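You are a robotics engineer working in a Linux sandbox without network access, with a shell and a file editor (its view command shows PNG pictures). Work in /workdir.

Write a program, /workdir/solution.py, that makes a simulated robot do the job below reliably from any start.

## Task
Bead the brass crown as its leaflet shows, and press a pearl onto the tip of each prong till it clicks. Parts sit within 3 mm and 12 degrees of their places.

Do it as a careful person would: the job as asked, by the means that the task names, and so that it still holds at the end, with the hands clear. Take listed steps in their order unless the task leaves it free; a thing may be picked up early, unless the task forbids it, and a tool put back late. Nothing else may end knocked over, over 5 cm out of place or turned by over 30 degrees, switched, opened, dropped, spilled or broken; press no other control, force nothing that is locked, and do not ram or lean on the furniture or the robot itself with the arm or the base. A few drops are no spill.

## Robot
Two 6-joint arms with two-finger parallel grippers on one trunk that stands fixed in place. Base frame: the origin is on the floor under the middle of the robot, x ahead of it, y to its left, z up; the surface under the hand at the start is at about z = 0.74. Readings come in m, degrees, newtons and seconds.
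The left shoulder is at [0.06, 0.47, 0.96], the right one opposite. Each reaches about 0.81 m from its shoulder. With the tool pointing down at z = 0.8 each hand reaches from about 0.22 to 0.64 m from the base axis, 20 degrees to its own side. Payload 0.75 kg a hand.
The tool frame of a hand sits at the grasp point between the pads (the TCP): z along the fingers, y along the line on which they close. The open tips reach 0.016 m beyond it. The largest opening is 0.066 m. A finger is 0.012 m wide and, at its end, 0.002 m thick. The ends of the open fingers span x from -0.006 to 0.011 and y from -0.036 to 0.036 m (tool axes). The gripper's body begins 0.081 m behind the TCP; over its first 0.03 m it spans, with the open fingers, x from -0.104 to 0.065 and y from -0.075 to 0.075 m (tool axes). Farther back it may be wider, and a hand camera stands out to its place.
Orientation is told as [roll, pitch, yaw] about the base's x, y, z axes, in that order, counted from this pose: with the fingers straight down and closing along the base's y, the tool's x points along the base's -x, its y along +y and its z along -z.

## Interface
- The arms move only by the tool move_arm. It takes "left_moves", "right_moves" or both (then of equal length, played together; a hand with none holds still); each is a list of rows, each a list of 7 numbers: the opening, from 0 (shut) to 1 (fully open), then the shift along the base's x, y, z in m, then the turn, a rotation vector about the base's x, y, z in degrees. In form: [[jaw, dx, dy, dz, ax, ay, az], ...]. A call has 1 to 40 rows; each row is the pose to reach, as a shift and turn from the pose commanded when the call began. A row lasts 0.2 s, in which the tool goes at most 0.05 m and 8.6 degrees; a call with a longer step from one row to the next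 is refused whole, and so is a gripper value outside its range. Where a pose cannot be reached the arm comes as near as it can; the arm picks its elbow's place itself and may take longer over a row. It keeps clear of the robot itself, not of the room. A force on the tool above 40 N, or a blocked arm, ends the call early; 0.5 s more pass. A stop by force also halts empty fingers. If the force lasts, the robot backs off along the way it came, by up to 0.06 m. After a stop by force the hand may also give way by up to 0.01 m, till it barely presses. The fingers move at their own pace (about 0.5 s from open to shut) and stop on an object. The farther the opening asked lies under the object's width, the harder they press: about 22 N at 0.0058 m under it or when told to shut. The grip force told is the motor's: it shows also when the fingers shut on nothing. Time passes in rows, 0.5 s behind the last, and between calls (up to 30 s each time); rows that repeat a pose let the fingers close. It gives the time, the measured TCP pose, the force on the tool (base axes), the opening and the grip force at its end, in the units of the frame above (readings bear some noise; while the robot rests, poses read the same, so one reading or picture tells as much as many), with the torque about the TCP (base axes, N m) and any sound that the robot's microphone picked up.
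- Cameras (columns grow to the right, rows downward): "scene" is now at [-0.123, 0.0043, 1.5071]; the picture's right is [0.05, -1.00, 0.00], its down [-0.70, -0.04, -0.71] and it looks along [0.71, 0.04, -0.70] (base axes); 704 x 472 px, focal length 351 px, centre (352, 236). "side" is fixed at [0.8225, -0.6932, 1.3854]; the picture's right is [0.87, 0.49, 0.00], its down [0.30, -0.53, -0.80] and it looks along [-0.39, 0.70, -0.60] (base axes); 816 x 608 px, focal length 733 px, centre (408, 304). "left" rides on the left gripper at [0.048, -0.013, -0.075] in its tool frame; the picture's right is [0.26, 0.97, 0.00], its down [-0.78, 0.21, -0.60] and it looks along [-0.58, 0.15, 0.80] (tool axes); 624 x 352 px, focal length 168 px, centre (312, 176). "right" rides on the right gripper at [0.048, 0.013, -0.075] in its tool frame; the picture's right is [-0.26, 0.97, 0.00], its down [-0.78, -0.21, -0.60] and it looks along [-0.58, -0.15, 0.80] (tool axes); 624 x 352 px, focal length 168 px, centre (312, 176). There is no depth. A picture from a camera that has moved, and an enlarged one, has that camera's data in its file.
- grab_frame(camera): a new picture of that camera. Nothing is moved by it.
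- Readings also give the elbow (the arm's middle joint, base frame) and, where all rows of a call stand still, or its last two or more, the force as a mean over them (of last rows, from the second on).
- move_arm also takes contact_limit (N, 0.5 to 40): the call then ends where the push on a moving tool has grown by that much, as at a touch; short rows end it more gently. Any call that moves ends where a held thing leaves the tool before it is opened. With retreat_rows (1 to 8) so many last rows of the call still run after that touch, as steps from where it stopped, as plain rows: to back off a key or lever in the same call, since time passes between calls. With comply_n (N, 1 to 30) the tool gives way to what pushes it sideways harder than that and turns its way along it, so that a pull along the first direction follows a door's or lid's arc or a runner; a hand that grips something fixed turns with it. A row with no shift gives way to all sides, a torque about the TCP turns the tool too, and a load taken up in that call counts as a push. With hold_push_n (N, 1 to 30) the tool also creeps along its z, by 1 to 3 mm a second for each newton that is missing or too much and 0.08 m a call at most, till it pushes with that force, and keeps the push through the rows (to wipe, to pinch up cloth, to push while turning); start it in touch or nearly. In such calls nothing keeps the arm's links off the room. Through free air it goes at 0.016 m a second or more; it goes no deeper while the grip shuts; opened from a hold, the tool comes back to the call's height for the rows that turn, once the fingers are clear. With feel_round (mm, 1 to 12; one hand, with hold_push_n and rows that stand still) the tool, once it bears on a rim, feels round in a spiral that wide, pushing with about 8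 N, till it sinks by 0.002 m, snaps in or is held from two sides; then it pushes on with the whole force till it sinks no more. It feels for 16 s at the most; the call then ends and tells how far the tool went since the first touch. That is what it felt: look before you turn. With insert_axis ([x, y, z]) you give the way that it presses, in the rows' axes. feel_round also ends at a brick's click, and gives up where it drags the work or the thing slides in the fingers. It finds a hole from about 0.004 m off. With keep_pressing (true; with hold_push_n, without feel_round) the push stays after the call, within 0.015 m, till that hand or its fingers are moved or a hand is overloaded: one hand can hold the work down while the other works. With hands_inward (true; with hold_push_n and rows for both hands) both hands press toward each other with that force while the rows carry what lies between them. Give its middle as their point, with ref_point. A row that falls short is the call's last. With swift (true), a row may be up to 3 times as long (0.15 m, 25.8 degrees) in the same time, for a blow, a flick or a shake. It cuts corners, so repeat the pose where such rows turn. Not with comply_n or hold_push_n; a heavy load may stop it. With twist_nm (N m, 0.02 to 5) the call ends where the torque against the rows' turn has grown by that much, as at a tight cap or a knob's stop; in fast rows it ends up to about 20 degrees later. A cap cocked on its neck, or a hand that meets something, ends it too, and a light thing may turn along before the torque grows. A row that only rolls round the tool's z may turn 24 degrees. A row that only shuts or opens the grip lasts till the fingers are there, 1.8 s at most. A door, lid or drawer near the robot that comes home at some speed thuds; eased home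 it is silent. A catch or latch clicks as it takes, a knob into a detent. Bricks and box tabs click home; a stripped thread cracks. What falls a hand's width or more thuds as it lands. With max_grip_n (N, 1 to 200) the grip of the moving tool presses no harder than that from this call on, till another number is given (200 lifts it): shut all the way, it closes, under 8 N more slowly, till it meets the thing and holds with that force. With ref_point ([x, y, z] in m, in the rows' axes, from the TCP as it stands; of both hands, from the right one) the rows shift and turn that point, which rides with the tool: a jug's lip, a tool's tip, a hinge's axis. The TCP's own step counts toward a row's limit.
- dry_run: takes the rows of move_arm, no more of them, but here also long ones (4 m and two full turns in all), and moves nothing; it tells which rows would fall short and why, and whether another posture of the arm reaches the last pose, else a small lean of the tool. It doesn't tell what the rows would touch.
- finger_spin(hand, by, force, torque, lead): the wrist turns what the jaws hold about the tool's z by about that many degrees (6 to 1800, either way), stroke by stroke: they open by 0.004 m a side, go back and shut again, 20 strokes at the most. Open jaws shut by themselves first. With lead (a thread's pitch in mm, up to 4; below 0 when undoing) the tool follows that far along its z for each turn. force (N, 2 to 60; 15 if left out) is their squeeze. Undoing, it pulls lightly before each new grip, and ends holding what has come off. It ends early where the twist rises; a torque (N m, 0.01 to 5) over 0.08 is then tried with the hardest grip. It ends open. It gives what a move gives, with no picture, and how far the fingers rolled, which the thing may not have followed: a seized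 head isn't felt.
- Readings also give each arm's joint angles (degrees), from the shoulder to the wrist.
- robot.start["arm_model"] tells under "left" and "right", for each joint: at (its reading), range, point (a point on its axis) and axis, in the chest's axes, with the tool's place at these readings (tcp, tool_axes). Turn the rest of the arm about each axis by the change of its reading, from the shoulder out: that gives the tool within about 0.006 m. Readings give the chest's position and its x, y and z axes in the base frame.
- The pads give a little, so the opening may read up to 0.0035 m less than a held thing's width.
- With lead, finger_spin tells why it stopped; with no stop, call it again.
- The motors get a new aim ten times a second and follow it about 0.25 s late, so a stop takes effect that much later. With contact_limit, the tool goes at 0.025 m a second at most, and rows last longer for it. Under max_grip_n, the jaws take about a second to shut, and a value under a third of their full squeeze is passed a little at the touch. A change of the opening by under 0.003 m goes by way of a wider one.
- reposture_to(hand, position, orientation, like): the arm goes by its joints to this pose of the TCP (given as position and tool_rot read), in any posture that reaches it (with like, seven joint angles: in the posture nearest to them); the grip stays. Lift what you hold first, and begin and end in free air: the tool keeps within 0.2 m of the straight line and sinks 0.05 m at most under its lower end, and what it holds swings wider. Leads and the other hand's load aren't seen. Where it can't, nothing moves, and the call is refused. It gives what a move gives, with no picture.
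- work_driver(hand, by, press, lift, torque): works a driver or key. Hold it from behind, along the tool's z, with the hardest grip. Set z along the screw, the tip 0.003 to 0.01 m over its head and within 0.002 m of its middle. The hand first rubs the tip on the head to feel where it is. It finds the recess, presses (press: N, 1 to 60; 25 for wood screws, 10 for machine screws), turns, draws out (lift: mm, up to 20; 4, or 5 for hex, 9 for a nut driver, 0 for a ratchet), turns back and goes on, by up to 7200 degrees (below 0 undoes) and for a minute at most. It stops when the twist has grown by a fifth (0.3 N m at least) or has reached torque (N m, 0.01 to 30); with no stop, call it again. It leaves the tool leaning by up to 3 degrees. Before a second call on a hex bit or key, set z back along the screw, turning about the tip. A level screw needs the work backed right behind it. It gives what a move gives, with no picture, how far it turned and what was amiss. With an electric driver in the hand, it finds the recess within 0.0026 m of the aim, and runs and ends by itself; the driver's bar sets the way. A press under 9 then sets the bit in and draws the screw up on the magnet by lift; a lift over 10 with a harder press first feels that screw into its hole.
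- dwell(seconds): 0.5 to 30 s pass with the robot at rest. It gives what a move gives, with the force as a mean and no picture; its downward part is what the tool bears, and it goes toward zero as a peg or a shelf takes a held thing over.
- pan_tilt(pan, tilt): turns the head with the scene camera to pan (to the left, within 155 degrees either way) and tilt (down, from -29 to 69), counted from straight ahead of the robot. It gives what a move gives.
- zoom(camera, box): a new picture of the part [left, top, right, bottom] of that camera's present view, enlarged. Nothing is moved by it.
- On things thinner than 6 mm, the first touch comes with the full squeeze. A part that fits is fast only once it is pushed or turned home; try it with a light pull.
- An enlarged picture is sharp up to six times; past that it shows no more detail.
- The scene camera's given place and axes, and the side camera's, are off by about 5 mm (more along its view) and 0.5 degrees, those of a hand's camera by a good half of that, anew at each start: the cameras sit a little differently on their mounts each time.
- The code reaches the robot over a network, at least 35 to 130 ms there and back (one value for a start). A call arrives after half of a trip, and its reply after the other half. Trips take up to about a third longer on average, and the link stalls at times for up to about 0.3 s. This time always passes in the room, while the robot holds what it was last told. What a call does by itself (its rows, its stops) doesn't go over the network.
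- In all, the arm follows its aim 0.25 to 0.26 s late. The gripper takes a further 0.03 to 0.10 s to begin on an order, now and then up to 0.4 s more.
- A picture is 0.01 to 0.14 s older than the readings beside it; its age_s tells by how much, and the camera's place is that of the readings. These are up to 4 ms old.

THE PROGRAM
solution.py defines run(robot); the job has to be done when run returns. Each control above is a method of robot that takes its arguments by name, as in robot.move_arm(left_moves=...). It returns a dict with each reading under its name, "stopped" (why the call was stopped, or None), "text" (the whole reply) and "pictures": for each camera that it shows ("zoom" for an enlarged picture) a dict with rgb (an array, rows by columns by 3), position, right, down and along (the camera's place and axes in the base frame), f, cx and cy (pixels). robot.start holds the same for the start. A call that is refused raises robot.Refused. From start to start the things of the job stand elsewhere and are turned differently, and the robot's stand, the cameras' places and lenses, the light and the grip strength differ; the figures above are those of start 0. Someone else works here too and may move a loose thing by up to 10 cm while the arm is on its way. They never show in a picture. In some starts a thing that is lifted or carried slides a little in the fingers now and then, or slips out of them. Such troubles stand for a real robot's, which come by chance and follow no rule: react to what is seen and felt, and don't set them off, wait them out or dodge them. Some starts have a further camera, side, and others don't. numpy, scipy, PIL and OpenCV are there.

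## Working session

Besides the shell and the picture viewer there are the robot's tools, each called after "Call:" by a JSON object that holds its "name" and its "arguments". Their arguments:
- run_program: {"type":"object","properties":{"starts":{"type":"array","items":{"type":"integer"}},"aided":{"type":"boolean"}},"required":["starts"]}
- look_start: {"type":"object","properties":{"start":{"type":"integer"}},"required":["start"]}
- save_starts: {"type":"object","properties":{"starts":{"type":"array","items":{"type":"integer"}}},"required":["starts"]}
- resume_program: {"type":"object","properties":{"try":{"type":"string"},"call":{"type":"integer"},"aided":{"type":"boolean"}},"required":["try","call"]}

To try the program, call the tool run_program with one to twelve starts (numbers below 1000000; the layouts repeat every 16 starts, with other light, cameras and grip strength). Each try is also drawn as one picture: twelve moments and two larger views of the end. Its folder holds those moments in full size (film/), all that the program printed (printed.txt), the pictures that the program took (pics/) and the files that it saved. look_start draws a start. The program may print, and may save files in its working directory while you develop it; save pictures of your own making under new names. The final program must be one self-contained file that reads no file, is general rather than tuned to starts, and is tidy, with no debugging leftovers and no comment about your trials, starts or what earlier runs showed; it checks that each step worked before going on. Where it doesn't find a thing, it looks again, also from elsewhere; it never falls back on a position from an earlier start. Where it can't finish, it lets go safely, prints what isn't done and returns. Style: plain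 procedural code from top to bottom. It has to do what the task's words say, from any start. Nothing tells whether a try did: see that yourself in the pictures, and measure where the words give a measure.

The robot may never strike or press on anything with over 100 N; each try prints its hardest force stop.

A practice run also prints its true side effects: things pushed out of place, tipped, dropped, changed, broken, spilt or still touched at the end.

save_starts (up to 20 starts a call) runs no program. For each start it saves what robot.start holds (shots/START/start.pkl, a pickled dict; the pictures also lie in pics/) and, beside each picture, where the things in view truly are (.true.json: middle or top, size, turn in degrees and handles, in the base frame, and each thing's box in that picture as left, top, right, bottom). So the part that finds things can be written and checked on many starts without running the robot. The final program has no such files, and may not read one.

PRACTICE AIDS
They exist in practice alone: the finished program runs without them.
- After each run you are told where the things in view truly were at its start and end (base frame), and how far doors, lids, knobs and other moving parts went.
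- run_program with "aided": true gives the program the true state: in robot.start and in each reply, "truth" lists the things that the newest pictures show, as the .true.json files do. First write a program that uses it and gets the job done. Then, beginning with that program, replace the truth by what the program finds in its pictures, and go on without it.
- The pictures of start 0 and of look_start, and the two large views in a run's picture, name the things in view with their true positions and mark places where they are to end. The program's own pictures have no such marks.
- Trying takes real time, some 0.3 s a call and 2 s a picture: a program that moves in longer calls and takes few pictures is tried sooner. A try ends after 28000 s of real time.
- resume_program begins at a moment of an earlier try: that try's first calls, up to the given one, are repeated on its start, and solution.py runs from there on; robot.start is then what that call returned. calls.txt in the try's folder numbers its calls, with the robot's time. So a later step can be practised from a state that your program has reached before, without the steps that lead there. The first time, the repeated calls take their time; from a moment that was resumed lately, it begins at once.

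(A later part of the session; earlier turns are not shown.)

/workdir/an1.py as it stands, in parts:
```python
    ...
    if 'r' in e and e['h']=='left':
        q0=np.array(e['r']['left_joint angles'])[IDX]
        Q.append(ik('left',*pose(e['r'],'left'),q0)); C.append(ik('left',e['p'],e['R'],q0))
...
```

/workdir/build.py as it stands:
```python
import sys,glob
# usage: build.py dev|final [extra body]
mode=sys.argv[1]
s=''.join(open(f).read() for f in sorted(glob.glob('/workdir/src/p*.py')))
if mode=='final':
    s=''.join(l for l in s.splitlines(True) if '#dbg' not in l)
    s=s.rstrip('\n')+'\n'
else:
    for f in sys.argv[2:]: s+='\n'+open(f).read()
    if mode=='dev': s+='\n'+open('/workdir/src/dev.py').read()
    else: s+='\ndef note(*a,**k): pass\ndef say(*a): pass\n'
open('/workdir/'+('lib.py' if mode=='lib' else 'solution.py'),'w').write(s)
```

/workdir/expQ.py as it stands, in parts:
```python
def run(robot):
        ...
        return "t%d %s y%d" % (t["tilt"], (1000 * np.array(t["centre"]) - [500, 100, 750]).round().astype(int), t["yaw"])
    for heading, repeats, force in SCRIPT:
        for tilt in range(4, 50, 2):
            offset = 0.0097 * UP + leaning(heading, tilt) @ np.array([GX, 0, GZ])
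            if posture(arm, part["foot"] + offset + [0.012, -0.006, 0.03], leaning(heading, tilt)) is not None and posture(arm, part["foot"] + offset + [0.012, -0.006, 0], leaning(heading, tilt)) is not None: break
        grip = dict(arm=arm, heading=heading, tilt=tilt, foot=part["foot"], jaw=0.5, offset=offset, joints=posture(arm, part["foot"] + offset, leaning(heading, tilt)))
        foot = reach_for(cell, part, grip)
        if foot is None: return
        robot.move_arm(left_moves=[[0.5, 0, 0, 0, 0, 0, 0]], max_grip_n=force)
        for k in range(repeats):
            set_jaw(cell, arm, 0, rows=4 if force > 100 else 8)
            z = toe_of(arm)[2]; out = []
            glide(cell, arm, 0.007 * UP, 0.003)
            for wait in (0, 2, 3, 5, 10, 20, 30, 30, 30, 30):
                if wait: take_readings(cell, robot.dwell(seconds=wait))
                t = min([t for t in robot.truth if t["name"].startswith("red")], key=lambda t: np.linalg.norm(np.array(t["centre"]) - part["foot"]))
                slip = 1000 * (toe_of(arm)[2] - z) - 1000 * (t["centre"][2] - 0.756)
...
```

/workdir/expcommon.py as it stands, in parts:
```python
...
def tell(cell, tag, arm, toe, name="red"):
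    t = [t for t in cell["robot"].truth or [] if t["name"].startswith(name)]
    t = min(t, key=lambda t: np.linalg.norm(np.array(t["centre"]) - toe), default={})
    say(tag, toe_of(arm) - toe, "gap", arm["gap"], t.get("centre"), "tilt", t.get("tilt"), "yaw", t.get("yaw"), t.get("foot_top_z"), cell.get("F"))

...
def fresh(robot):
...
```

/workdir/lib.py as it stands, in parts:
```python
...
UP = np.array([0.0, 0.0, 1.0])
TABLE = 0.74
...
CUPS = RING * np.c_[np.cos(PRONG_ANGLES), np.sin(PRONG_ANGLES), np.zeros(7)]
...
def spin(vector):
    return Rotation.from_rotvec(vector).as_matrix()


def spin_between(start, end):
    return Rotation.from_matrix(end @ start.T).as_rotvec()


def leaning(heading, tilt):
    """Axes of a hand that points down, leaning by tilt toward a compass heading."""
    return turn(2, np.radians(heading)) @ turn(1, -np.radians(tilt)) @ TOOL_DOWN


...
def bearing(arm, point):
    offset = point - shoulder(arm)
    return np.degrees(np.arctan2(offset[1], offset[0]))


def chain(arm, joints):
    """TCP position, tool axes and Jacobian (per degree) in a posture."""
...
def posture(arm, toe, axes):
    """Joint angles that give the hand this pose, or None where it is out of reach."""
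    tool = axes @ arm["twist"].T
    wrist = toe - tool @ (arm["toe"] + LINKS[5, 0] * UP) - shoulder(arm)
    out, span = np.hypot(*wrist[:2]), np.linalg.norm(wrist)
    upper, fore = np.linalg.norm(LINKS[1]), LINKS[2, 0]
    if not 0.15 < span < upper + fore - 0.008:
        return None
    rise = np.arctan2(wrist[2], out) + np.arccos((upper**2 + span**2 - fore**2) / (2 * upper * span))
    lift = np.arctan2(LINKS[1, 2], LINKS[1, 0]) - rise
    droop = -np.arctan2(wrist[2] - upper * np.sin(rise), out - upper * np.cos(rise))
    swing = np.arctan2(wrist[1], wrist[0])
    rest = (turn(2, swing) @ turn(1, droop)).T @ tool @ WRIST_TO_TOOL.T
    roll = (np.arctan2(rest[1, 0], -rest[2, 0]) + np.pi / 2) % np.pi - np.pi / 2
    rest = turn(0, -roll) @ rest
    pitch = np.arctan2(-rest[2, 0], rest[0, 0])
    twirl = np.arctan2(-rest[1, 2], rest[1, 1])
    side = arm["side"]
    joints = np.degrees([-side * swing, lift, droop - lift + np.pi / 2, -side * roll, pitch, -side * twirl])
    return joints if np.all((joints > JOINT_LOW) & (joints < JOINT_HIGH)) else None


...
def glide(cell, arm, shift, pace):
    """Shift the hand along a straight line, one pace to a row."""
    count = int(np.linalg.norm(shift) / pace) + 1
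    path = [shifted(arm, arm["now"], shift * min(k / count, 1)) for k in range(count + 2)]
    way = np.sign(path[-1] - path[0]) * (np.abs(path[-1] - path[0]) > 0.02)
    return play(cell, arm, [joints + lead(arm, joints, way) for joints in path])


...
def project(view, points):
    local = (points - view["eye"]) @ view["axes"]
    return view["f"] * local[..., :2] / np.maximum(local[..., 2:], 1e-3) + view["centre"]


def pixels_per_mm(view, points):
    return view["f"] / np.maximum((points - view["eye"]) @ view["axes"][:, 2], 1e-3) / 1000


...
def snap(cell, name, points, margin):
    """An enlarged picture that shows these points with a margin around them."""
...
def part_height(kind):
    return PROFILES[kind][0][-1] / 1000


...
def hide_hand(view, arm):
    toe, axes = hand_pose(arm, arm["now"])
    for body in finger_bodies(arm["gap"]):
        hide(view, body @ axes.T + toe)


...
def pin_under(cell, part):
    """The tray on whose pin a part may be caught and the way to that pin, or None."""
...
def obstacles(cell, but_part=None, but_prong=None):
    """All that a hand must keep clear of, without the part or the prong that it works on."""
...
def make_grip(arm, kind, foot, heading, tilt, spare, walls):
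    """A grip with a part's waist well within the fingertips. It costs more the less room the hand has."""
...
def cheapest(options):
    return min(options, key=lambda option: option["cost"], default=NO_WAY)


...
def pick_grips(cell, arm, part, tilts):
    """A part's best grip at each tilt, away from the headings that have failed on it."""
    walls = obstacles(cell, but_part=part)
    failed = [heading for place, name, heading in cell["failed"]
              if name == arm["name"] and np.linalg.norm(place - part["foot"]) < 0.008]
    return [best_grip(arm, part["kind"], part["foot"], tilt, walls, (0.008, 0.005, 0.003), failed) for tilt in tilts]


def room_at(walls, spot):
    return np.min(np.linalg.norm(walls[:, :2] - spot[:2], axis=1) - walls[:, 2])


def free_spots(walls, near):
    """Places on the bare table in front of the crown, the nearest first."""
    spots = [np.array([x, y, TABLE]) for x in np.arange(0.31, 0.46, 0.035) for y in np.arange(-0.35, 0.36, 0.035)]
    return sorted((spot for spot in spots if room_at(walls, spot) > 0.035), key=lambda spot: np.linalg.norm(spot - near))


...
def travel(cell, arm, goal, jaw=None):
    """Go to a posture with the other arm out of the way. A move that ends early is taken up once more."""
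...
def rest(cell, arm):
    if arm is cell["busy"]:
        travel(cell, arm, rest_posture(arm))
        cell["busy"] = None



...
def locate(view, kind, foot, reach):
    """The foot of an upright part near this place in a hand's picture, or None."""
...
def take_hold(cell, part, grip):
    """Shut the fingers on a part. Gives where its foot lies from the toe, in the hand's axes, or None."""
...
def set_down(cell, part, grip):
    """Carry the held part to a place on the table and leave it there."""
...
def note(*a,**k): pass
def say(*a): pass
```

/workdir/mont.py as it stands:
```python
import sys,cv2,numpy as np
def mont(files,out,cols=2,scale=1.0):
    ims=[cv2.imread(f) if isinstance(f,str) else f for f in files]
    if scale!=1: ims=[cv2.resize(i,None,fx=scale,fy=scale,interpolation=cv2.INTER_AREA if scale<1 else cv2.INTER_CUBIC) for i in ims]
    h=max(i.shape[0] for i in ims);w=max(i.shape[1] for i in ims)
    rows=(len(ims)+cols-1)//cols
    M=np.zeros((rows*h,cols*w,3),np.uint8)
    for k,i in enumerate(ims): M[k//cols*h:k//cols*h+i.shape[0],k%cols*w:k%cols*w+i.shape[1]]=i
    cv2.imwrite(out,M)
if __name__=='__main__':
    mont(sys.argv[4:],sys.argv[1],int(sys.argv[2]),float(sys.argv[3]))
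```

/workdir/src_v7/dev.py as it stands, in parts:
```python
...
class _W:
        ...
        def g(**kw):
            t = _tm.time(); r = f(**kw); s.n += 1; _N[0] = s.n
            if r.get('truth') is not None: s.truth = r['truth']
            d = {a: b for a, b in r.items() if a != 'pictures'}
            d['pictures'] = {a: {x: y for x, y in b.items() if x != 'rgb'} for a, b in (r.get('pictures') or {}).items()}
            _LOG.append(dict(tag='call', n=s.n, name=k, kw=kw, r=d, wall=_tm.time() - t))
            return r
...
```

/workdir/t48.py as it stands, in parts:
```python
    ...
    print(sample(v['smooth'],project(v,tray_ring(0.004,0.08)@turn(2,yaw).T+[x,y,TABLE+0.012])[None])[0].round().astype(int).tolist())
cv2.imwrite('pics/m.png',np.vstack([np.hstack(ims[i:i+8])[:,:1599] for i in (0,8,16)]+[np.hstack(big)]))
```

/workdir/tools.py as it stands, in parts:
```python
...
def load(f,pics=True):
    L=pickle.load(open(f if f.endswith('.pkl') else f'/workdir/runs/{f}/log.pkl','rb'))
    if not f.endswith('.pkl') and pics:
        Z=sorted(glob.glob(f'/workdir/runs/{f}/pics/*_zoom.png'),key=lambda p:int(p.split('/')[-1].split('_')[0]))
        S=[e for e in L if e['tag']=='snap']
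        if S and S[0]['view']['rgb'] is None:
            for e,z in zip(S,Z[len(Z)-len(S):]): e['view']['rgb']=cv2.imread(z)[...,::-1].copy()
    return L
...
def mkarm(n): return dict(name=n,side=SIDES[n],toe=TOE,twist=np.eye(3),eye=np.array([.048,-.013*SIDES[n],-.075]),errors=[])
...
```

```bash
cd /workdir && cat > expV.py <<'E'

def look_round(cell, arm, part):
    kind = part["kind"]
    for offset in (-110, -55, 0, 55, 110):
        grip = make_grip(arm, kind, part["foot"] + 0.033 * UP, bearing(arm, part["foot"]) + offset, 42, 0.008, obstacles(cell))
        if grip["cost"] > 0:
            say("skip", offset, grip["cost"]); continue
        travel(cell, arm, grip["joints"], 1)
        view = snap(cell, arm["name"], part["foot"] + UP * part_height(kind) / 2, 0.035)
        hide_hand(view, arm)
        foot = locate(view, kind, part["foot"], 0.03)
        note("round", kind=kind, foot=foot, guess=part["foot"], heading=grip["heading"], way=part["way"])
        tell(cell, "look %d" % offset, arm, part["foot"], kind)

def run(robot):
    cell = fresh(robot)
    rng = np.random.default_rng(int(1e5 * cell["stand"][0]))
    for name, kind in (("right", "pearl"), ("left", "red"), ("left", "green"), ("left", "yellow")):
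        arm = cell["arms"][name]
        options = [dict(pick_grips(cell, arm, p, (46,))[0], part=p) for p in cell["parts"] if p["kind"] == kind and not pin_under(cell, p)]
        take = cheapest(options)
        if take["cost"] > 10: continue
        part = take["part"]
        held = take_hold(cell, part, take)
        if held is None: continue
        glide(cell, arm, 0.016 * UP, 0.005)
        walls = obstacles(cell)
        spot = [s for s in free_spots(walls, np.array([0.31, 0.2 * arm["side"], TABLE])) if room_at(walls, s) > 0.055][0]
        heading = bearing(arm, spot) + rng.uniform(-70, 70)
        leave = make_grip(arm, kind, spot, heading, -30, 0.005, walls)
        say("topple", kind, spot, "%.0f" % heading, leave["cost"])
        part["way"] = leaning(heading, -30) @ leaning(heading, 46).T @ -UP
        set_down(cell, part, leave)
        part = cell["parts"][0]
        look_round(cell, arm, part)
        if kind == "pearl":
            take = make_grip(arm, kind, spot, heading, 46, 0.008, walls)
            if take_hold(cell, part, take) is None: continue
            glide(cell, arm, 0.016 * UP, 0.005)
            tilt = rng.uniform(-30, 15)
            other = bearing(arm, spot) + rng.uniform(-120, 120)
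            part["way"] = leaning(other, tilt) @ leaning(heading, 46).T @ part["way"]
            set_down(cell, part, make_grip(arm, kind, spot, other, tilt, 0.005, walls))
            look_round(cell, arm, cell["parts"][0])
    for arm in cell["arms"].values():
        rest(cell, arm)
    pickle.dump({k: v for k, v in cell.items() if k not in ("robot", "reply")}, open("cell2.pkl", "wb"))
    say("end")
E
python3 build.py dev expcommon.py expV.py
```

```text
(no output)
```

Call:
{"name": "run_program", "arguments": {"starts": [258,213,236,91], "aided": true}}

```text
start 258: the program ran to its end; ended at 422 s after 171 calls; force stops 0; side effects: none; picture: runs/067_start258/film.png
truly, at the start (base frame, m): blue crown bead middle [0.539, 0.266, 0.753], turned -148.0 degrees; green crown bead middle [0.519, 0.163, 0.747], turned -169.0 degrees; red crown bead middle [0.594, 0.435, 0.749], turned 157.0 degrees; green crown bead middle [0.623, 0.223, 0.754], turned -151.0 degrees; red crown bead middle [0.696, 0.37, 0.749], turned 105.0 degrees; yellow crown bead middle [0.538, 0.328, 0.751], turned -159.0 degrees; red crown bead middle [0.643, 0.429, 0.749], turned 33.0 degrees; green crown bead middle [0.438, 0.118, 0.747], turned 63.0 degrees; blue crown bead middle [0.386, 0.256, 0.747], turned -18.0 degrees; pearl middle [0.423, -0.166, 0.747], turned 80.0 degrees; pearl middle [0.514, -0.069, 0.747], turned -124.0 degrees; pearl middle [0.401, 0.011, 0.747], turned -123.0 degrees; pearl middle [0.365, -0.106, 0.747], turned -79.0 degrees; pearl middle [0.403, -0.28, 0.747], turned -26.0 degrees; pearl middle [0.545, -0.141, 0.753], turned -112.0 degrees; pearl middle [0.544, -0.23, 0.753], turned 58.0 degrees
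truly, at the end (base frame, m): blue crown bead middle [0.539, 0.266, 0.753], turned -148.0 degrees; green crown bead middle [0.519, 0.163, 0.747], turned -169.0 degrees; red crown bead middle [0.283, 0.198, 0.749], turned 37.0 degrees; green crown bead middle [0.623, 0.223, 0.753], turned -151.0 degrees; red crown bead middle [0.696, 0.37, 0.749], turned 105.0 degrees; yellow crown bead middle [0.349, 0.193, 0.745], turned 59.0 degrees; red crown bead middle [0.643, 0.429, 0.749], turned 33.0 degrees; green crown bead middle [0.281, 0.134, 0.748], turned 10.0 degrees; blue crown bead middle [0.386, 0.256, 0.747], turned -18.0 degrees; pearl middle [0.423, -0.166, 0.747], turned 80.0 degrees; pearl middle [0.514, -0.069, 0.747], turned -124.0 degrees; pearl middle [0.401, 0.011, 0.747], turned -123.0 degrees; pearl middle [0.365, -0.106, 0.747], turned -79.0 degrees; pearl middle [0.283, -0.193, 0.747], turned -51.0 degrees; pearl middle [0.545, -0.141, 0.753], turned -112.0 degrees; pearl middle [0.544, -0.23, 0.753], turned 58.0 degrees
wall 258 cpu 21

start 213: the program ran to its end; ended at 280 s after 121 calls; force stops 0; side effects: none; picture: runs/067_start213/film.png
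truly, at the start (base frame, m): blue crown bead middle [0.432, 0.099, 0.747], turned 105.0 degrees; green crown bead middle [0.449, -0.008, 0.747], turned 128.0 degrees; red crown bead middle [0.339, 0.136, 0.749], turned -117.0 degrees; green crown bead middle [0.546, 0.389, 0.747], turned 155.0 degrees; red crown bead middle [0.526, 0.256, 0.756], turned 54.0 degrees; yellow crown bead middle [0.446, -0.067, 0.745], turned -52.0 degrees; red crown bead middle [0.598, 0.338, 0.749], turned 74.0 degrees; green crown bead middle [0.439, 0.146, 0.747], turned -96.0 degrees; blue crown bead middle [0.477, 0.357, 0.747], turned -35.0 degrees; pearl middle [0.451, -0.427, 0.747], turned -97.0 degrees; pearl middle [0.525, -0.439, 0.747], turned 62.0 degrees; pearl middle [0.566, -0.431, 0.747], turned 44.0 degrees; pearl middle [0.408, -0.133, 0.747], turned 129.0 degrees; pearl middle [0.349, -0.256, 0.747], turned 147.0 degrees; pearl middle [0.44, -0.186, 0.747], turned -72.0 degrees; pearl middle [0.659, -0.17, 0.747], turned -122.0 degrees
truly, at the end (base frame, m): blue crown bead middle [0.432, 0.099, 0.747], turned 105.0 degrees; green crown bead middle [0.449, -0.008, 0.747], turned 128.0 degrees; red crown bead middle [0.339, 0.136, 0.749], turned -117.0 degrees; green crown bead middle [0.386, 0.211, 0.748], turned -5.0 degrees; red crown bead middle [0.526, 0.256, 0.756], turned 54.0 degrees; yellow crown bead middle [0.446, -0.067, 0.745], turned -52.0 degrees; red crown bead middle [0.316, 0.212, 0.749], turned 22.0 degrees; green crown bead middle [0.439, 0.146, 0.747], turned -96.0 degrees; blue crown bead middle [0.477, 0.357, 0.747], turned -35.0 degrees; pearl middle [0.451, -0.427, 0.747], turned -97.0 degrees; pearl middle [0.525, -0.439, 0.747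], turned 62.0 degrees; pearl middle [0.566, -0.431, 0.747], turned 44.0 degrees; pearl middle [0.309, -0.163, 0.747], turned 86.0 degrees; pearl middle [0.349, -0.256, 0.747], turned 147.0 degrees; pearl middle [0.44, -0.186, 0.747], turned -72.0 degrees; pearl middle [0.659, -0.17, 0.747], turned -122.0 degrees
  90 REFUSED
wall 180 cpu 17

start 236: the program ran to its end; ended at 344 s after 135 calls; force stops 0; side effects: none; picture: runs/067_start236/film.png
truly, at the start (base frame, m): blue crown bead middle [0.623, 0.349, 0.747], turned -92.0 degrees; green crown bead middle [0.686, 0.271, 0.747], turned 170.0 degrees; red crown bead middle [0.518, 0.274, 0.755], turned -63.0 degrees; green crown bead middle [0.421, 0.092, 0.747], turned -33.0 degrees; red crown bead middle [0.428, 0.018, 0.749], turned 119.0 degrees; yellow crown bead middle [0.36, 0.281, 0.745], turned -55.0 degrees; red crown bead middle [0.411, -0.089, 0.749], turned 101.0 degrees; green crown bead middle [0.483, 0.229, 0.747], turned 153.0 degrees; blue crown bead middle [0.572, 0.371, 0.747], turned 28.0 degrees; pearl middle [0.431, -0.224, 0.747], turned -136.0 degrees; pearl middle [0.578, -0.458, 0.747], turned -175.0 degrees; pearl middle [0.689, -0.288, 0.747], turned -176.0 degrees; pearl middle [0.514, -0.326, 0.753], turned 56.0 degrees; pearl middle [0.406, -0.023, 0.747], turned 103.0 degrees; pearl middle [0.621, -0.363, 0.753], turned -73.0 degrees; pearl middle [0.438, -0.266, 0.747], turned -38.0 degrees
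truly, at the end (base frame, m): blue crown bead middle [0.623, 0.349, 0.747], turned -92.0 degrees; green crown bead middle [0.686, 0.271, 0.747], turned 170.0 degrees; red crown bead middle [0.518, 0.274, 0.755], turned -63.0 degrees; green crown bead middle [0.317, 0.131, 0.748], turned 80.0 degrees; red crown bead middle [0.275, 0.256, 0.749], turned 57.0 degrees; yellow crown bead middle [0.373, 0.204, 0.748], turned -156.0 degrees; red crown bead middle [0.411, -0.089, 0.749], turned 101.0 degrees; green crown bead middle [0.483, 0.229, 0.747], turned 153.0 degrees; blue crown bead middle [0.572, 0.371, 0.747], turned 28.0 degrees; pearl middle [0.431, -0.224, 0.747], turned -136.0 degrees; pearl middle [0.578, -0.458, 0.747], turned -175.0 degrees; pearl middle [0.689, -0.288, 0.747], turned -176.0 degrees; pearl middle [0.514, -0.326, 0.753], turned 56.0 degrees; pearl middle [0.406, -0.023, 0.747], turned 103.0 degrees; pearl middle [0.621, -0.363, 0.753], turned -73.0 degrees; pearl middle [0.314, -0.22, 0.747], turned -73.0 degrees
wall 218 cpu 18

start 91: the program ran to its end; ended at 343 s after 143 calls; force stops 0; side effects: none; picture: runs/067_start91/film.png
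truly, at the start (base frame, m): blue crown bead middle [0.505, 0.251, 0.753], turned 165.0 degrees; green crown bead middle [0.543, 0.143, 0.753], turned 104.0 degrees; red crown bead middle [0.642, 0.323, 0.749], turned -122.0 degrees; green crown bead middle [0.709, 0.22, 0.747], turned 26.0 degrees; red crown bead middle [0.507, 0.178, 0.755], turned -85.0 degrees; yellow crown bead middle [0.53, 0.08, 0.745], turned 28.0 degrees; red crown bead middle [0.452, 0.113, 0.749], turned -41.0 degrees; green crown bead middle [0.579, 0.164, 0.753], turned 126.0 degrees; blue crown bead middle [0.558, 0.355, 0.747], turned -89.0 degrees; pearl middle [0.456, 0.073, 0.747], turned 4.0 degrees; pearl middle [0.582, -0.207, 0.753], turned -47.0 degrees; pearl middle [0.364, -0.285, 0.747], turned 86.0 degrees; pearl middle [0.518, -0.332, 0.753], turned -119.0 degrees; pearl middle [0.663, -0.268, 0.747], turned 67.0 degrees; pearl middle [0.401, -0.097, 0.747], turned -70.0 degrees; pearl middle [0.406, -0.25, 0.747], turned -83.0 degrees
truly, at the end (base frame, m): blue crown bead middle [0.505, 0.251, 0.753], turned 165.0 degrees; green crown bead middle [0.543, 0.143, 0.753], turned 104.0 degrees; red crown bead middle [0.642, 0.323, 0.749], turned -122.0 degrees; green crown bead middle [0.308, 0.15, 0.748], turned 105.0 degrees; red crown bead middle [0.507, 0.178, 0.755], turned -85.0 degrees; yellow crown bead middle [0.53, 0.08, 0.745], turned 28.0 degrees; red crown bead middle [0.316, 0.219, 0.749], turned 105.0 degrees; green crown bead middle [0.579, 0.164, 0.753], turned 126.0 degrees; blue crown bead middle [0.558, 0.355, 0.747], turned -89.0 degrees; pearl middle [0.456, 0.073, 0.747], turned 4.0 degrees; pearl middle [0.582, -0.207, 0.753], turned -47.0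 degrees; pearl middle [0.364, -0.285, 0.747], turned 86.0 degrees; pearl middle [0.518, -0.332, 0.753], turned -119.0 degrees; pearl middle [0.663, -0.268, 0.747], turned 67.0 degrees; pearl middle [0.401, -0.097, 0.747], turned -70.0 degrees; pearl middle [0.304, -0.215, 0.747], turned -118.0 degrees
wall 221 cpu 17
```

```bash
cd /workdir && for s in 258 213 236 91; do echo == $s; grep -E "topple|look|skip|REFUSED|stopped|drift" runs/067_start$s/say.txt | sed -E 's/\[[-0-9. ]+\] gap [0-9.]+//; s/ yaw.*//' | cut -c1-170 | awk '!/look (-55|55|0) /'; done
```

```text
== 258
  30 topple pearl [310.0 -210.0 740.0] 16 0.0000
  39 look -110  [0.289, -0.203, 0.747] tilt 76
  42 stopped: None time: 97.2
  49 look 110  [0.289, -0.203, 0.747] tilt 76
  61 stopped: None time: 137.8
  72 look -110  [0.283, -0.193, 0.747] tilt 138
  75 stopped: None time: 174.0
  82 look 110  [0.283, -0.193, 0.747] tilt 138
  93 topple red [310.0 210.0 740.0] -52 0.0000
 103 look -110  [0.283, 0.198, 0.749] tilt 90
 108 stopped: None time: 257.4
 110 stopped: None time: 260.4
 114 look 110  [0.283, 0.198, 0.749] tilt 90
 124 topple green [310.0 140.0 740.0] -82 0.0000
 133 look -110  [0.281, 0.134, 0.748] tilt 90
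 138 stopped: None time: 329.1
 140 stopped: None time: 332.0
 144 look 110  [0.281, 0.134, 0.748] tilt 90
 152 topple yellow [380.0 175.0 740.0] -94 0.0000
 162 look -110  [0.349, 0.193, 0.745] tilt 0
 170 look 110  [0.349, 0.193, 0.745] tilt 0
== 213
  28 topple pearl [310.0 -175.0 740.0] -12 0.0000
  37 look -110  [0.309, -0.163, 0.747] tilt 76
  40 stopped: None time: 92.6
  47 look 110  [0.309, -0.163, 0.747] tilt 76
  53 stopped: None time: 128.1
  56 stopped: None time: 129.8
  59 stopped: None time: 131.5
  62 stopped: None time: 133.2
  65 stopped: None time: 134.9
  74 topple red [310.0 210.0 740.0] -67 0.0000
  83 look -110  [0.316, 0.212, 0.749] tilt 90
  88 stopped: None time: 197.3
  90 stopped: None time: 200.8
  90 REFUSED
  93 look 110  [0.316, 0.212, 0.749] tilt 90
 102 topple green [380.0 210.0 740.0] -97 0.0000
 111 look -110  [0.386, 0.211, 0.748] tilt 90
 119 look 110  [0.386, 0.211, 0.748] tilt 90
== 236
  26 topple pearl [310.0 -210.0 740.0] 10 0.0000
  35 look -110  [0.314, -0.22, 0.747] tilt 76
  38 stopped: None time: 92.1
  45 look 110  [0.314, -0.22, 0.747] tilt 76
  60 topple red [310.0 210.0 740.0] -34 0.0000
  69 look -110  [0.316, 0.204, 0.749] tilt 90
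  74 stopped: None time: 189.0
  79 look 110  [0.316, 0.204, 0.749] tilt 90
  88 topple green [310.0 140.0 740.0] -23 0.0000
  97 look -110  [0.317, 0.131, 0.748] tilt 90
 102 stopped: None time: 260.5
 107 look 110  [0.317, 0.131, 0.748] tilt 90
 118 topple yellow [380.0 210.0 740.0] -69 0.0000
 126 look -110  [0.373, 0.204, 0.748] tilt 90
 134 look 110  [0.373, 0.204, 0.748] tilt 90
== 91
  31 topple pearl [310.0 -210.0 740.0] -17 0.0000
  40 look -110  [0.303, -0.213, 0.747] tilt 76
  43 stopped: None time: 91.9
  50 look 110  [0.303, -0.213, 0.747] tilt 76
  56 stopped: None time: 128.2
  71 look -110  [0.304, -0.215, 0.747] tilt 138
  74 stopped: None time: 165.2
  81 look 110  [0.304, -0.215, 0.747] tilt 138
  92 topple red [310.0 210.0 740.0] 16 0.0000
 102 look -110  [0.316, 0.219, 0.749] tilt 90
 107 stopped: None time: 251.3
 112 look 110  [0.316, 0.219, 0.749] tilt 90
 123 topple green [310.0 140.0 740.0] 15 0.0000
 132 look -110  [0.308, 0.15, 0.748] tilt 90
 137 stopped: None time: 323.1
 142 look 110  [0.308, 0.15, 0.748] tilt 90
```

```bash
cd /workdir && python3 build.py lib && cat > t57.py <<'E'
from tools import *
import sys
def rounds(r):
    L=load(r); out=[]
    for e in L:
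        if e['tag']=='snap': s=e
        if e['tag']=='locate': lo=e
        if e['tag']=='round':
            T=[t for t in s['truth'] if e['kind'] in t['name']]
            t=min(T,key=lambda t:np.linalg.norm(np.array(t['centre'])-e['guess']),default=None)
            out.append(dict(e,view=s['view'],arm=s['arm'],truth=t,loc=lo,run=r))
    return out
if __name__=='__main__':
    ims=[]
    for r in sys.argv[2:]:
        for e in rounds(r):
            if (e['kind']=='pearl')!=(sys.argv[1]=='p'): continue
            v=e['view']; c=project(v,(e['foot'] if e['foot'] is not None else e['loc']['foot'])+UP*part_height(e['kind'])/2); s=pixels_per_mm(v,e['guess'])
            im=cv2.resize(cv2.getRectSubPix(v['rgb'],(int(28*s),int(28*s)),tuple(c.astype(float))),(150,150))[...,::-1].copy()
            cv2.putText(im,'%s %.2f'%(e['truth'] and e['truth'].get('tilt'),e['loc']['share']),(2,12),0,0.4,(0,0,255),1)
            ims.append(im)
    mont(ims,'pics/m.png',10)
E
python3 t57.py p 067_start258 067_start213 067_start236 067_start91
```

```text
(no output)
```

View /workdir/pics/m.png

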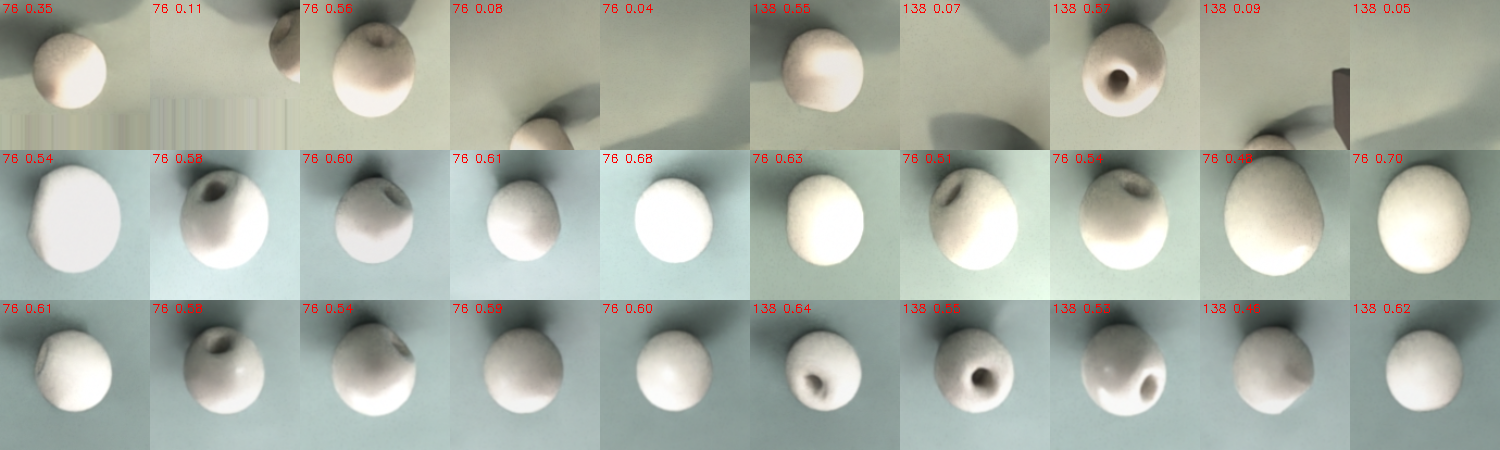

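```bash
cd /workdir && cat > t58.py <<'E'
from tools import *
import sys
from scipy.optimize import least_squares
def data(r):
    L=load(r,pics=False); out={'left':[],'right':[]}; raw={}; 
    sv=[e for e in L if e['tag']=='survey'][0]
    for e in L:
        if e['tag']=='snap':
            s=e
            if e['name']=='scene' and 'T0' not in raw and e['truth']: raw['T0']=[]
            if e['name']=='scene' and e['truth'] and 'sv' not in raw: raw['T0']+=e['truth']
            if e['name']!='scene' and 'sv' in raw: raw.setdefault(e['name'],e['arm'])
        if e['tag']=='survey': raw['sv']=1
        if e['tag']=='locate' and e['share']>0.3 and s['truth']:
            T=[t for t in s['truth'] if e['kind'] in t['name']]
            t=min(T,key=lambda t:np.linalg.norm(np.array(t['centre'])-e['foot']),default=None)
            if t is None: continue
            c=e['foot']+UP*part_height(e['kind'])/2
            out[s['name']].append((s['arm']['now'],(c-s['view']['eye'])@s['view']['axes'],np.array(t['centre']),c,s['arm']))
    he=[]
    for p in sv['parts']:
        T=[t for t in raw['T0'] if p['kind'] in t['name']]
        if T:
            t=min(T,key=lambda t:np.linalg.norm(np.array(t['centre'])-p['foot'])); he.append((p['foot']-t['centre'])[:2])
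    return out,raw,np.median(he,0)
if __name__=='__main__':
  for r in sys.argv[1:]:
    out,raw,he=data(r)
    print(r,'head err',(1000*he).round(0))
    for n,D in out.items():
        if len(D)<4: continue
        a=raw[n]
        def res(x,mode):
            R=[]
            for j,loc,t,c,_ in D:
                p,ax,_=chain(a,j+(x[6:12] if mode else 0))
                R.append(p+ax@(spin(np.radians(x[:3]))@(a['eye']+a['lens']@loc)+x[3:6]/1000)-t)
            return np.r_[1000*np.ravel(R),x*0.3]
        r0=res(np.zeros(12),0)[:-12].reshape(-1,3)
        f=least_squares(res,np.zeros(12),args=(0,),loss='soft_l1'); g=least_squares(res,np.zeros(12),args=(1,),loss='soft_l1')
        print('  ',n[0],len(D),'raw mean',r0.mean(0).round(0),'max %.0f'%np.linalg.norm(r0,axis=1).max(),'| rigid',f.x[:6].round(1),'%.1f'%f.fun[:-12].std(),'| joints',g.x[6:].round(1),'%.1f'%g.fun[:-12].std(),'| cal toe',(1000*(D[0][4]['toe']-a['toe'])).round(0))
E
python3 t58.py 067_start258 067_start91 066_start213 066_start235 066_start236 066_start240 066_start248 066_start266 066_start271; grep -m2 -A14 "stopped" runs/067_start91/say.txt | cut -c1-200 | head -20; python3 - <<'E'
from tools import *
for r in ('067_start91','067_start213'):
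  L=load(r,pics=False)
  for e in L:
    if e['tag']=='call' and 'out of reach' in e['r'].get('text',''):
        t=e['r']['text']; i=t.index('out of reach'); print(e['n'],t[max(0,t.rfind('\n',0,i)):].strip().split('\n')[0][:260], e['r'].get('left_joint angles') if 'left_moves' in e['kw'] else e['r'].get('right_joint angles'))
E
```

```text
067_start258 head err [13.  3.]
   l 15 raw mean [ -6. -12.  -2.] max 20 | rigid [ 7.4 -4.2  1.7  3.3 21.2 -2.7] 2.4 | joints [-1.7 -0.2  0.4  3.8 -0.  -1.2] 1.7 | cal toe [-6. 21.  3.]
   r 10 raw mean [-3. -2. -7.] max 22 | rigid [ 5.4  1.4 15.7 -8.7 -7.5 -2.6] 7.2 | joints [ 0.7 -1.4  1.6  3.4 -3.8  2.4] 1.6 | cal toe [-22.  -1.   5.]
067_start91 head err [ 6. -1.]
   l 11 raw mean [ 2. 13.  3.] max 20 | rigid [  1.4   0.1   8.5  -1.4 -16.2   7.4] 3.7 | joints [ 1.6  0.7 -0.7 -4.3 -0.4  2.2] 1.7 | cal toe [-9. -6. 13.]
   r 16 raw mean [ 5. -1. -2.] max 12 | rigid [ 4.5  1.3  0.8  4.6  6.9 -6. ] 1.1 | joints [ 0.3 -0.9  0.6 -0.6 -0.6 -0.5] 0.4 | cal toe [-0. -0. -4.]
066_start213 head err [-1.  0.]
   l 38 raw mean [ 1.  5. -4.] max 8 | rigid [-3.8 -0.1 -4.2 -4.7 -5.2 -1.8] 0.7 | joints [ 0.5 -0.2 -0.1 -1.1  0.2  0.7] 0.5 | cal toe [-3. -4. -3.]
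   r 23 raw mean [-3.  6.  1.] max 10 | rigid [-2.5 -0.2  0.3  1.1 -8.5  0.8] 1.3 | joints [-0.8 -0.4 -0.5  3.1 -0.1  0.2] 0.6 | cal toe [ 1. -5. -0.]
066_start235 head err [-5. -7.]
   l 34 raw mean [ 3. 10.  1.] max 16 | rigid [ -3.   -1.8   0.4  -0.4 -11.1   1.9] 2.5 | joints [ 1.4  0.3 -0.  -3.4 -1.  -0.2] 0.9 | cal toe [ -4. -18.   4.]
   r 24 raw mean [ 1. -1. -4.] max 6 | rigid [ 0.9  0.2 -2.  -2.1  2.5 -3.2] 1.0 | joints [ 0.4 -0.4  0.6 -0.8 -0.7 -1.2] 0.5 | cal toe [ 7.  1. -9.]
066_start236 head err [-8.  5.]
   l 28 raw mean [ 3. -7. -0.] max 10 | rigid [ 0.5  0.7  0.3  5.5  4.1 -4.1] 1.8 | joints [-0.6 -0.  -0.5  1.5  1.5 -1. ] 0.8 | cal toe [ 13.   0. -10.]
   r 24 raw mean [-0.  3.  2.] max 8 | rigid [ 3.6  1.4  1.3  2.1 -1.7  1.2] 2.2 | joints [-0.4  0.5 -1.1 -0.2  1.7 -1.1] 1.0 | cal toe [ 6.  5. -2.]
066_start240 head err [-2.  2.]
   l 41 raw mean [ 0. -2.  0.] max 5 | rigid [ 1.3 -0.3  4.8  1.4  1.8 -0.1] 1.0 | joints [-0.  -0.7  0.6  0.5 -0.5 -0.7] 0.8 | cal toe [ 3.  1. -2.]
   r 24 raw mean [1. 1. 4.] max 7 | rigid [-0.8  0.8  1.7  2.7 -0.7  2.2] 1.5 | joints [-0.2  0.6 -0.5 -0.7  0.7 -0. ] 0.8 | cal toe [3. 2. 3.]
066_start248 head err [2. 3.]
   l 34 raw mean [ 4. 13. -4.] max 19 | rigid [ -2.1  -1.5  -0.7  -3.2 -14.2  -1.9] 3.4 | joints [ 1.7 -0.9  1.2 -3.2 -2.4  0.3] 1.5 | cal toe [-5. -9. -2.]
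   r 25 raw mean [  5. -10.  -4.] max 18 | rigid [14.3 -0.7 18.5 -6.8 13.9 -2. ] 3.5 | joints [ 1.3 -1.8  2.  -2.3 -3.1  2.4] 1.2 | cal toe [-9. 11. -1.]
066_start266 head err [-9. -0.]
   l 30 raw mean [ 2.  2. -5.] max 12 | rigid [ 1.1 -0.3  1.2 -2.1 -2.1 -5.4] 2.8 | joints [ 0.5 -1.3  1.7  0.4 -2.2  2.1] 1.6 | cal toe [  1.  -9. -10.]
   r 25 raw mean [  1. -14.   3.] max 17 | rigid [ 1.7 -1.   1.6 -3.2 12.4  6.1] 1.8 | joints [ 1.2  0.1  0.1 -2.8 -0.8  1.4] 0.6 | cal toe [-0. 18.  3.]
066_start271 head err [ 7. -4.]
   l 34 raw mean [-0.  6. -1.] max 10 | rigid [-6.   0.5 -9.4 -3.8 -5.3  1.1] 1.8 | joints [ 0.7 -0.1  0.3 -2.  -0.7 -0.4] 0.7 | cal toe [-11.  -4.   6.]
   r 26 raw mean [ 2. -2. -2.] max 5 | rigid [ 3.7  0.1  3.  -1.   4.4 -1.2] 1.3 | joints [ 0.4 -0.5  0.7 -0.9 -1.2 -0.1] 0.4 | cal toe [-4. -5. -0.]
  43 stopped: None time: 91.9
left_position: [0.298, 0.4758, 0.9703]
left_tool_rot: [-1.8, -3.7, 5.8]
left_force: [2.0, -1.2, -0.4]
left_torque: [0.01, -0.03, 0.0]
left_finger_gap: 0.066
left_grip_force: 0.1
left_joint angles: [-2.8, -22.8, 0.0, 130.3, 1.7, 68.7, 2.3]
left_elbow: [0.0012, 0.4666, 1.2606]
right_positio
  46 look 0 [0.6 0.2 34.0] gap 0.0656 [0.303, -0.213, 0.747] tilt 76 yaw -113.0000 [0.736, 0.759] None
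  48 look 55 [0.6 0.6 33.0] gap 0.0656 [0.303, -0.213, 0.747] tilt 76 yaw -113.0000 [0.736, 0.759] None
  50 look 110 [-0.4 -0.8 32.5] gap 0.0656 [0.303, -0.213, 0.747] tilt 76 yaw -113.0000 [0.736, 0.759] None
  53 see pearl [-1.4 -7.0 -29.4]
  55 see pearl [-0.2 1.1 -23.3]
  56 stopped: None time: 128.2
left_position: [0.298, 0.4761, 0.9702]
left_tool_rot: [-1.8, -3.8, 5.8]
left_force: [0.5, -0.2, -0.2]
left_torque: [0.01, -0.01, 0.01]
43 right hand out of reach, approached as far as the arm can: row 11 (row 11: the arm would meet the robot's body; short by 0.011 m and 6.0 degrees) [64.9, 17.7, 0.0, 134.4, -53.9, 33.1, 112.6]
56 right hand out of reach, approached as far as the arm can: row 6 (row 6: the arm would meet the robot's body; short by 0.005 m and 0.0 degrees) [70.8, 31.4, 0.0, 127.8, -72.7, 48.6, 154.3]
74 right hand out of reach, approached as far as the arm can: row 11 (row 11: the arm would meet the robot's body; short by 0.009 m and 5.0 degrees) [64.5, 17.6, 0.0, 134.2, -52.5, 32.6, 110.9]
107 left hand out of reach, approached as far as the arm can: row 14 (row 14: the arm would meet the robot's body; short by 0.005 m and 4.0 degrees) [53.5, 12.7, 0.0, 142.2, -27.5, 8.0, 59.9]
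137 left hand out of reach, approached as far as the arm can: row 13 (row 13: the arm would meet the robot's body; short by 0.007 m and 8.0 degrees) [58.6, 20.0, 0.0, 131.7, -23.6, 8.6, 53.5]
40 right hand out of reach, approached as far as the arm can: row 13 (row 13: the arm would meet the robot's body; short by 0.011 m and 7.0 degrees) [64.5, 19.8, 0.0, 129.4, -38.9, 26.9, 79.6]
53 right hand out of reach, approached as far as the arm can: row 7 (row 7: the arm would meet the robot's body; short by 0.003 m and 0.0 degrees) [73.4, 36.3, 0.0, 116.2, -68.7, 50.7, 138.2]
56 right hand out of reach, approached as far as the arm can: row 1 (row 1: the arm would meet the robot's body; short by 0.003 m and 0.0 degrees) [73.4, 36.3, 0.0, 116.1, -68.8, 50.7, 138.4]
59 right hand out of reach, approached as far as the arm can: row 1 (row 1: the arm would meet the robot's body; short by 0.004 m and 0.0 degrees) [73.4, 36.3, 0.0, 116.1, -68.8, 50.7, 138.4]
62 right hand out of reach, approached as far as the arm can: row 1 (row 1: the arm would meet the robot's body; short by 0.004 m and 0.0 degrees) [73.4, 36.3, 0.0, 116.1, -68.8, 50.8, 138.4]
65 right hand out of reach, approached as far as the arm can: row 1 (row 1: the arm would meet the robot's body; short by 0.005 m and 1.0 degrees) [73.4, 36.3, 0.0, 116.1, -68.8, 50.8, 138.4]
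88 left hand out of reach, approached as far as the arm can: row 14 (row 14: the arm would meet the robot's body; short by 0.006 m and 4.0 degrees) [54.6, 13.4, 0.0, 141.8, -21.2, 5.6, 47.1]
90 left hand out of reach, approached as far as the arm can: row 11 (row 11: the arm would meet the robot's body; short by 0.01 m and 8.0 degrees) [59.4, 14.0, 0.0, 138.3, -35.0, 21.0, 75.1]
```

```bash
cd /workdir && cat > t59.py <<'E'
from t58 import *
def calib(r):
    L=load(r,pics=False); out={}; on=False
    for e in L:
        if e['tag']=='survey' and not on: on=True; crown=e['crown']; parts=e['parts']
        if e['tag']=='snap': s=e
        if on and e['tag']=='crownfit' and s['name']!='scene' and e['pose'] is not None:
            out.setdefault(s['name'],[]).append((s['arm'],s['view']['axes'].T@e['pose'][0],(e['pose'][1]-s['view']['eye'])@s['view']['axes']))
    return crown,parts,out
def cam(a,j,m):
    p,ax,_=chain(a,j+m.get('bias',0))
    return p+m.get('shift',0)+ax@m.get('eye',a['eye']),ax@m.get('lens',a['lens'])
SJ=np.array([.9,.7,.9,2.3,1.5,1.3])
def models(a,crown,R,t):
    j=a['now']; p,ax,J=chain(a,j)
    A=crown[0]@R.T; E=crown[1]-A@t
    M={'rigid':dict(eye=ax.T@(E-p),lens=ax.T@A)}
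    tw=ax.T@A@a['lens'].T
    eye=a['toe']+tw@(a['eye']-a['toe'])
    M['shift']=dict(eye=eye,lens=ax.T@A,shift=E-p-ax@eye)
    for nm,sg in (('joint',1e-5),('both',0.007)):
        def res(x):
            e,x2=cam(a,j,dict(bias=x[:6]*SJ,shift=x[6:]*sg*np.array([1,1,.3])))
            return np.r_[1e5*(e-E),1e4*spin_between(x2,A),x]
        x=least_squares(res,np.zeros(9)).x
        M[nm]=dict(bias=x[:6]*SJ,shift=x[6:]*sg*np.array([1,1,.3]))
    return M
tot={};cr={}
for r in sorted(glob.glob('runs/05[5-9]_*')+glob.glob('runs/06[67]_*')):
    r=r[5:]
    try: crown,parts,C=calib(r)
    except Exception: continue
    L=load(r,pics=False)
    for n in C:
        a,R,t=C[n][0]
        if np.abs(a['twist']-np.eye(3)).max()>0.02: continue
        M=models(a,crown,R,t)
        first=False; E={k:[] for k in M}
        for e in L:
            if e['tag']=='snap': s=e
            if e['tag']=='plan': first=True; pl=e
            if e['tag']=='locate' and s['name']==n and e['share']>0.3 and (first or r.startswith('067')):
                first=False
                ref=pl['plan']['part']['foot'] if not r.startswith('067') else None
                if ref is None: continue
                h=UP*part_height(e['kind'])/2
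                loc=(e['foot']+h-s['view']['eye'])@s['view']['axes']
                for k,m in M.items():
                    ey,ax=cam(a,s['arm']['now'],m); E[k].append(1000*(ey+ax@loc-h-ref))
        for k,m in M.items():
            tot.setdefault(k,[]).extend(E[k])
            for b,R2,t2 in C[n][1:]:
                ey,ax=cam(a,b['now'],m); toe=chain(a,b['now'])[0]
                cup=min(CUPS,key=lambda c:np.linalg.norm(crown[1]+crown[0]@c-toe))
                cr.setdefault(k,[]).append(np.r_[1000*(ey+ax@(t2+R2@cup)-crown[1]-crown[0]@cup),np.degrees(spin_between(crown[0],ax@R2))])
        if r[:3] in('066','067'): print(r,n,M['joint']['bias'].round(1),M['both']['bias'].round(1),(1000*M['both']['shift']).round(0))
for k in tot:
    T=np.array(tot[k]);Cc=np.array(cr[k]);P=[50,90,99]
    print(k,len(T),'xy',np.percentile(np.hypot(*T[:,:2].T),P).round(1),'z',np.percentile(abs(T[:,2]),P).round(1),'| crown pos',np.percentile(np.linalg.norm(Cc[:,:3],axis=1),P).round(1),'tilt',np.percentile(np.hypot(*Cc[:,3:5].T),P).round(1))
for n,j in (('right',[64.9,17.7,134.4,-53.9,33.1,112.6]),('right',[70.8,31.4,127.8,-72.7,48.6,154.3]),('left',[53.5,12.7,142.2,-27.5,8,59.9]),('left',[58.6,20,131.7,-23.6,8.6,53.5]),('right',[64.5,19.8,129.4,-38.9,26.9,79.6]),('right',[73.4,36.3,116.2,-68.7,50.7,138.2]),('left',[54.6,13.4,141.8,-21.2,5.6,47.1]),('left',[59.4,14,138.3,-35,21,75.1])):
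    p,ax,_=chain(mkarm(n),np.array(j)); print(n,(p-0.19974*ax[:,2]).round(3),p.round(3))
E
python3 t59.py
```

```text
066_start213 right [-0.9 -0.2  0.5  2.9 -0.5  0.8] [-0.8  0.   0.1  2.6 -0.3  1.1] [-1. -2. -0.]
066_start213 left [ 0.5 -0.7  0.8 -0.9 -0.9  1.2] [ 0.1 -0.2 -0.1 -0.4 -0.5  0.4] [-4. -1.  0.]
066_start235 right [ 0.3 -2.5  4.5 -2.3 -3.8 -0.6] [ 0.4 -0.2  0.5 -2.1 -2.1 -0.8] [-11. -10.  -1.]
066_start235 left [ 2.5  0.8 -0.6 -5.3 -1.4  1.4] [ 1.4  0.4 -0.  -3.9 -1.7 -0.7] [-6. -8. -1.]
066_start236 right [ 0.7 -0.2  0.1 -1.3  1.8 -1. ] [ 0.7 -0.2  0.1 -1.3  1.7 -0.9] [0. 0. 1.]
066_start236 left [-0.4 -2.6  4.2  2.2 -0.6 -1.7] [ 0.1 -0.4  0.4  1.5  1.  -0.6] [-5. 12.  0.]
066_start240 right [ 0.2  0.6 -0.5  0.   0.9  2.2] [-0.3  0.2  0.2  0.9  0.6  1. ] [-1.  5. -0.]
066_start240 left [-0.2 -1.2  3.2  0.4 -3.8 -2.3] [ 0.4  0.3  0.3 -0.4 -2.3 -1.2] [-2. 10. -1.]
066_start248 right [ 1.  -0.4  1.2 -0.1 -4.2  0.8] [ 0.7  0.2 -0.2  0.5 -3.5 -0.1] [-5. -1. -1.]
066_start248 left [ 1.4 -1.   2.5 -4.5 -5.   2.6] [ 0.4  0.3  0.  -2.5 -3.8 -0. ] [-11.  -0.  -1.]
066_start266 right [ 2.4  0.3  0.4 -5.3 -1.5  5.1] [ 0.5  0.4  0.1 -2.8 -1.5  1.4] [-13.  11.  -1.]
066_start266 left [ 1.1 -2.3  3.4 -1.3 -3.3  1.6] [ 0.5 -0.4  0.1 -0.1 -1.9 -0. ] [-12.   5.  -0.]
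066_start271 right [-0.6 -0.1  0.3  0.7 -1.4 -3.2] [ 0.3  0.1 -0.1 -0.4 -1.2 -1.6] [ 5. -6. -0.]
066_start271 left [ 0.8  1.7 -2.9 -3.2  0.4  1.2] [ 0.2  0.2 -0.4 -2.3 -0.7 -0.1] [ 3. -9. -0.]
067_start213 right [-0.9 -0.2  0.6  3.  -0.5  0.6] [-0.7  0.1  0.1  2.6 -0.3  1.1] [-0. -2. -0.]
067_start213 left [ 0.3  0.1 -1.  -0.1  0.9  0.3] [ 0.2 -0.3 -0.3  0.1  0.5  0.1] [ 0. -2.  0.]
067_start236 right [ 0.7 -0.2  0.1 -1.4  1.9 -0.8] [ 0.7 -0.2  0.1 -1.3  1.8 -0.9] [-0.  0.  1.]
067_start236 left [-0.4 -2.6  4.3  2.2 -0.9 -1.6] [ 0.1 -0.4  0.4  1.4  0.9 -0.6] [-5. 12.  0.]
067_start258 right [-0.5  1.5 -2.6  2.2 -3.7  1.2] [-0.5  0.3 -0.7  2.4 -4.4  1.1] [ 3.  4. -1.]
067_start258 left [-3.1  0.8 -1.5  7.6  0.3 -7.1] [-0.5  0.1 -0.3  3.3 -0.4 -1.1] [16. 14. -0.]
067_start91 right [ 0.  -0.9  1.1 -0.2 -0.8 -2.8] [ 0.6 -0.2 -0.  -1.2 -0.3 -1.3] [-0. -6.  0.]
067_start91 left [ 1.2  3.4 -5.  -3.3  1.  -1.5] [ 1.   0.7 -0.1 -3.3 -1.2 -1.5] [  7. -10.  -1.]
rigid 394 xy [ 4.1  9.3 16.6] z [1.1 3.5 7.5] | crown pos [2.7 4.6 7.4] tilt [0.5 1.  1.7]
shift 394 xy [ 3.8  7.8 14.4] z [1.2 3.8 7. ] | crown pos [2.7 4.7 7.9] tilt [0.5 1.  1.7]
joint 394 xy [ 4.5  9.7 13.6] z [1.2 3.5 5.2] | crown pos [2.6 4.7 7. ] tilt [0.4 1.  1.4]
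both 394 xy [ 3.1  7.1 11.4] z [1.  3.2 5.6] | crown pos [2.6 4.6 7.3] tilt [0.4 1.  1.3]
right [ 0.182 -0.209  0.963] [ 0.271 -0.227  0.785]
right [ 0.163 -0.174  0.905] [ 0.3   -0.216  0.765]
left [0.209 0.268 0.968] [0.256 0.226 0.778]
left [0.217 0.213 0.957] [0.263 0.16  0.771]
right [ 0.194 -0.189  0.964] [ 0.258 -0.186  0.775]
right [ 0.164 -0.121  0.9  ] [ 0.304 -0.154  0.762]
left [0.207 0.264 0.966] [0.251 0.213 0.778]
left [0.197 0.238 0.971] [0.25  0.229 0.779]
```

```bash
cd /workdir && python3 t57.py b 067_start258 067_start213 067_start236 067_start91; grep -n "twist\|chain(arm" src/*.py | cut -c1-150
```

```text
src/p1_arm.py:43:def chain(arm, joints):
src/p1_arm.py:59:    point, axes, _ = chain(arm, joints)
src/p1_arm.py:60:    return point + axes @ arm["toe"], axes @ arm["twist"]
src/p1_arm.py:65:    tool = axes @ arm["twist"].T
src/p1_arm.py:92:        rows = np.vstack([chain(arm, joints)[2] * weights[:, None], 0.06 * np.eye(6)])
src/p1_arm.py:121:        now, now_axes, jacobian = chain(arm, joints)
src/p1_arm.py:132:    point, _, jacobian = chain(arm, joints)
src/p1_arm.py:142:    point, axes, _ = chain(arm, aim)
src/p1_arm.py:156:    (a, a_axes, _), (b, b_axes, _) = chain(arm, start), chain(arm, end)
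src/p1_arm.py:166:        start, start_axes, _ = chain(arm, arm["aim"])
src/p1_arm.py:169:            point, axes, _ = chain(arm, aim)
src/p1_arm.py:227:            push = np.degrees(np.degrees(chain(arm, joints)[2][2]) * force / STIFFNESS)
src/p1_arm.py:244:    jacobian = chain(arm, arm["now"])[2][:, :5]
src/p2_vision.py:13:    point, axes, _ = chain(arm, arm["now"])
src/p3_setup.py:10:    return dict(name=name, side=SIDES[name], jaw=1.0, errors=[], toe=TOE, twist=np.eye(3), optics=optics(picture),
src/p3_setup.py:29:    point, tool, _ = chain(arm, arm["now"])
src/p3_setup.py:30:    pose, _ = slide(view, finger_outline, arm["gap"], (tool @ arm["twist"], point + tool @ arm["toe"]), 0.012)
src/p3_setup.py:35:    arm["toe"], arm["twist"] = tool.T @ (pose[1] - point), tool.T @ pose[0]
src/p3_setup.py:72:    point, tool, _ = chain(arm, arm["now"])
src/p3_setup.py:81:    for place, turned in (("toe", "twist"), ("eye", "lens")):
```

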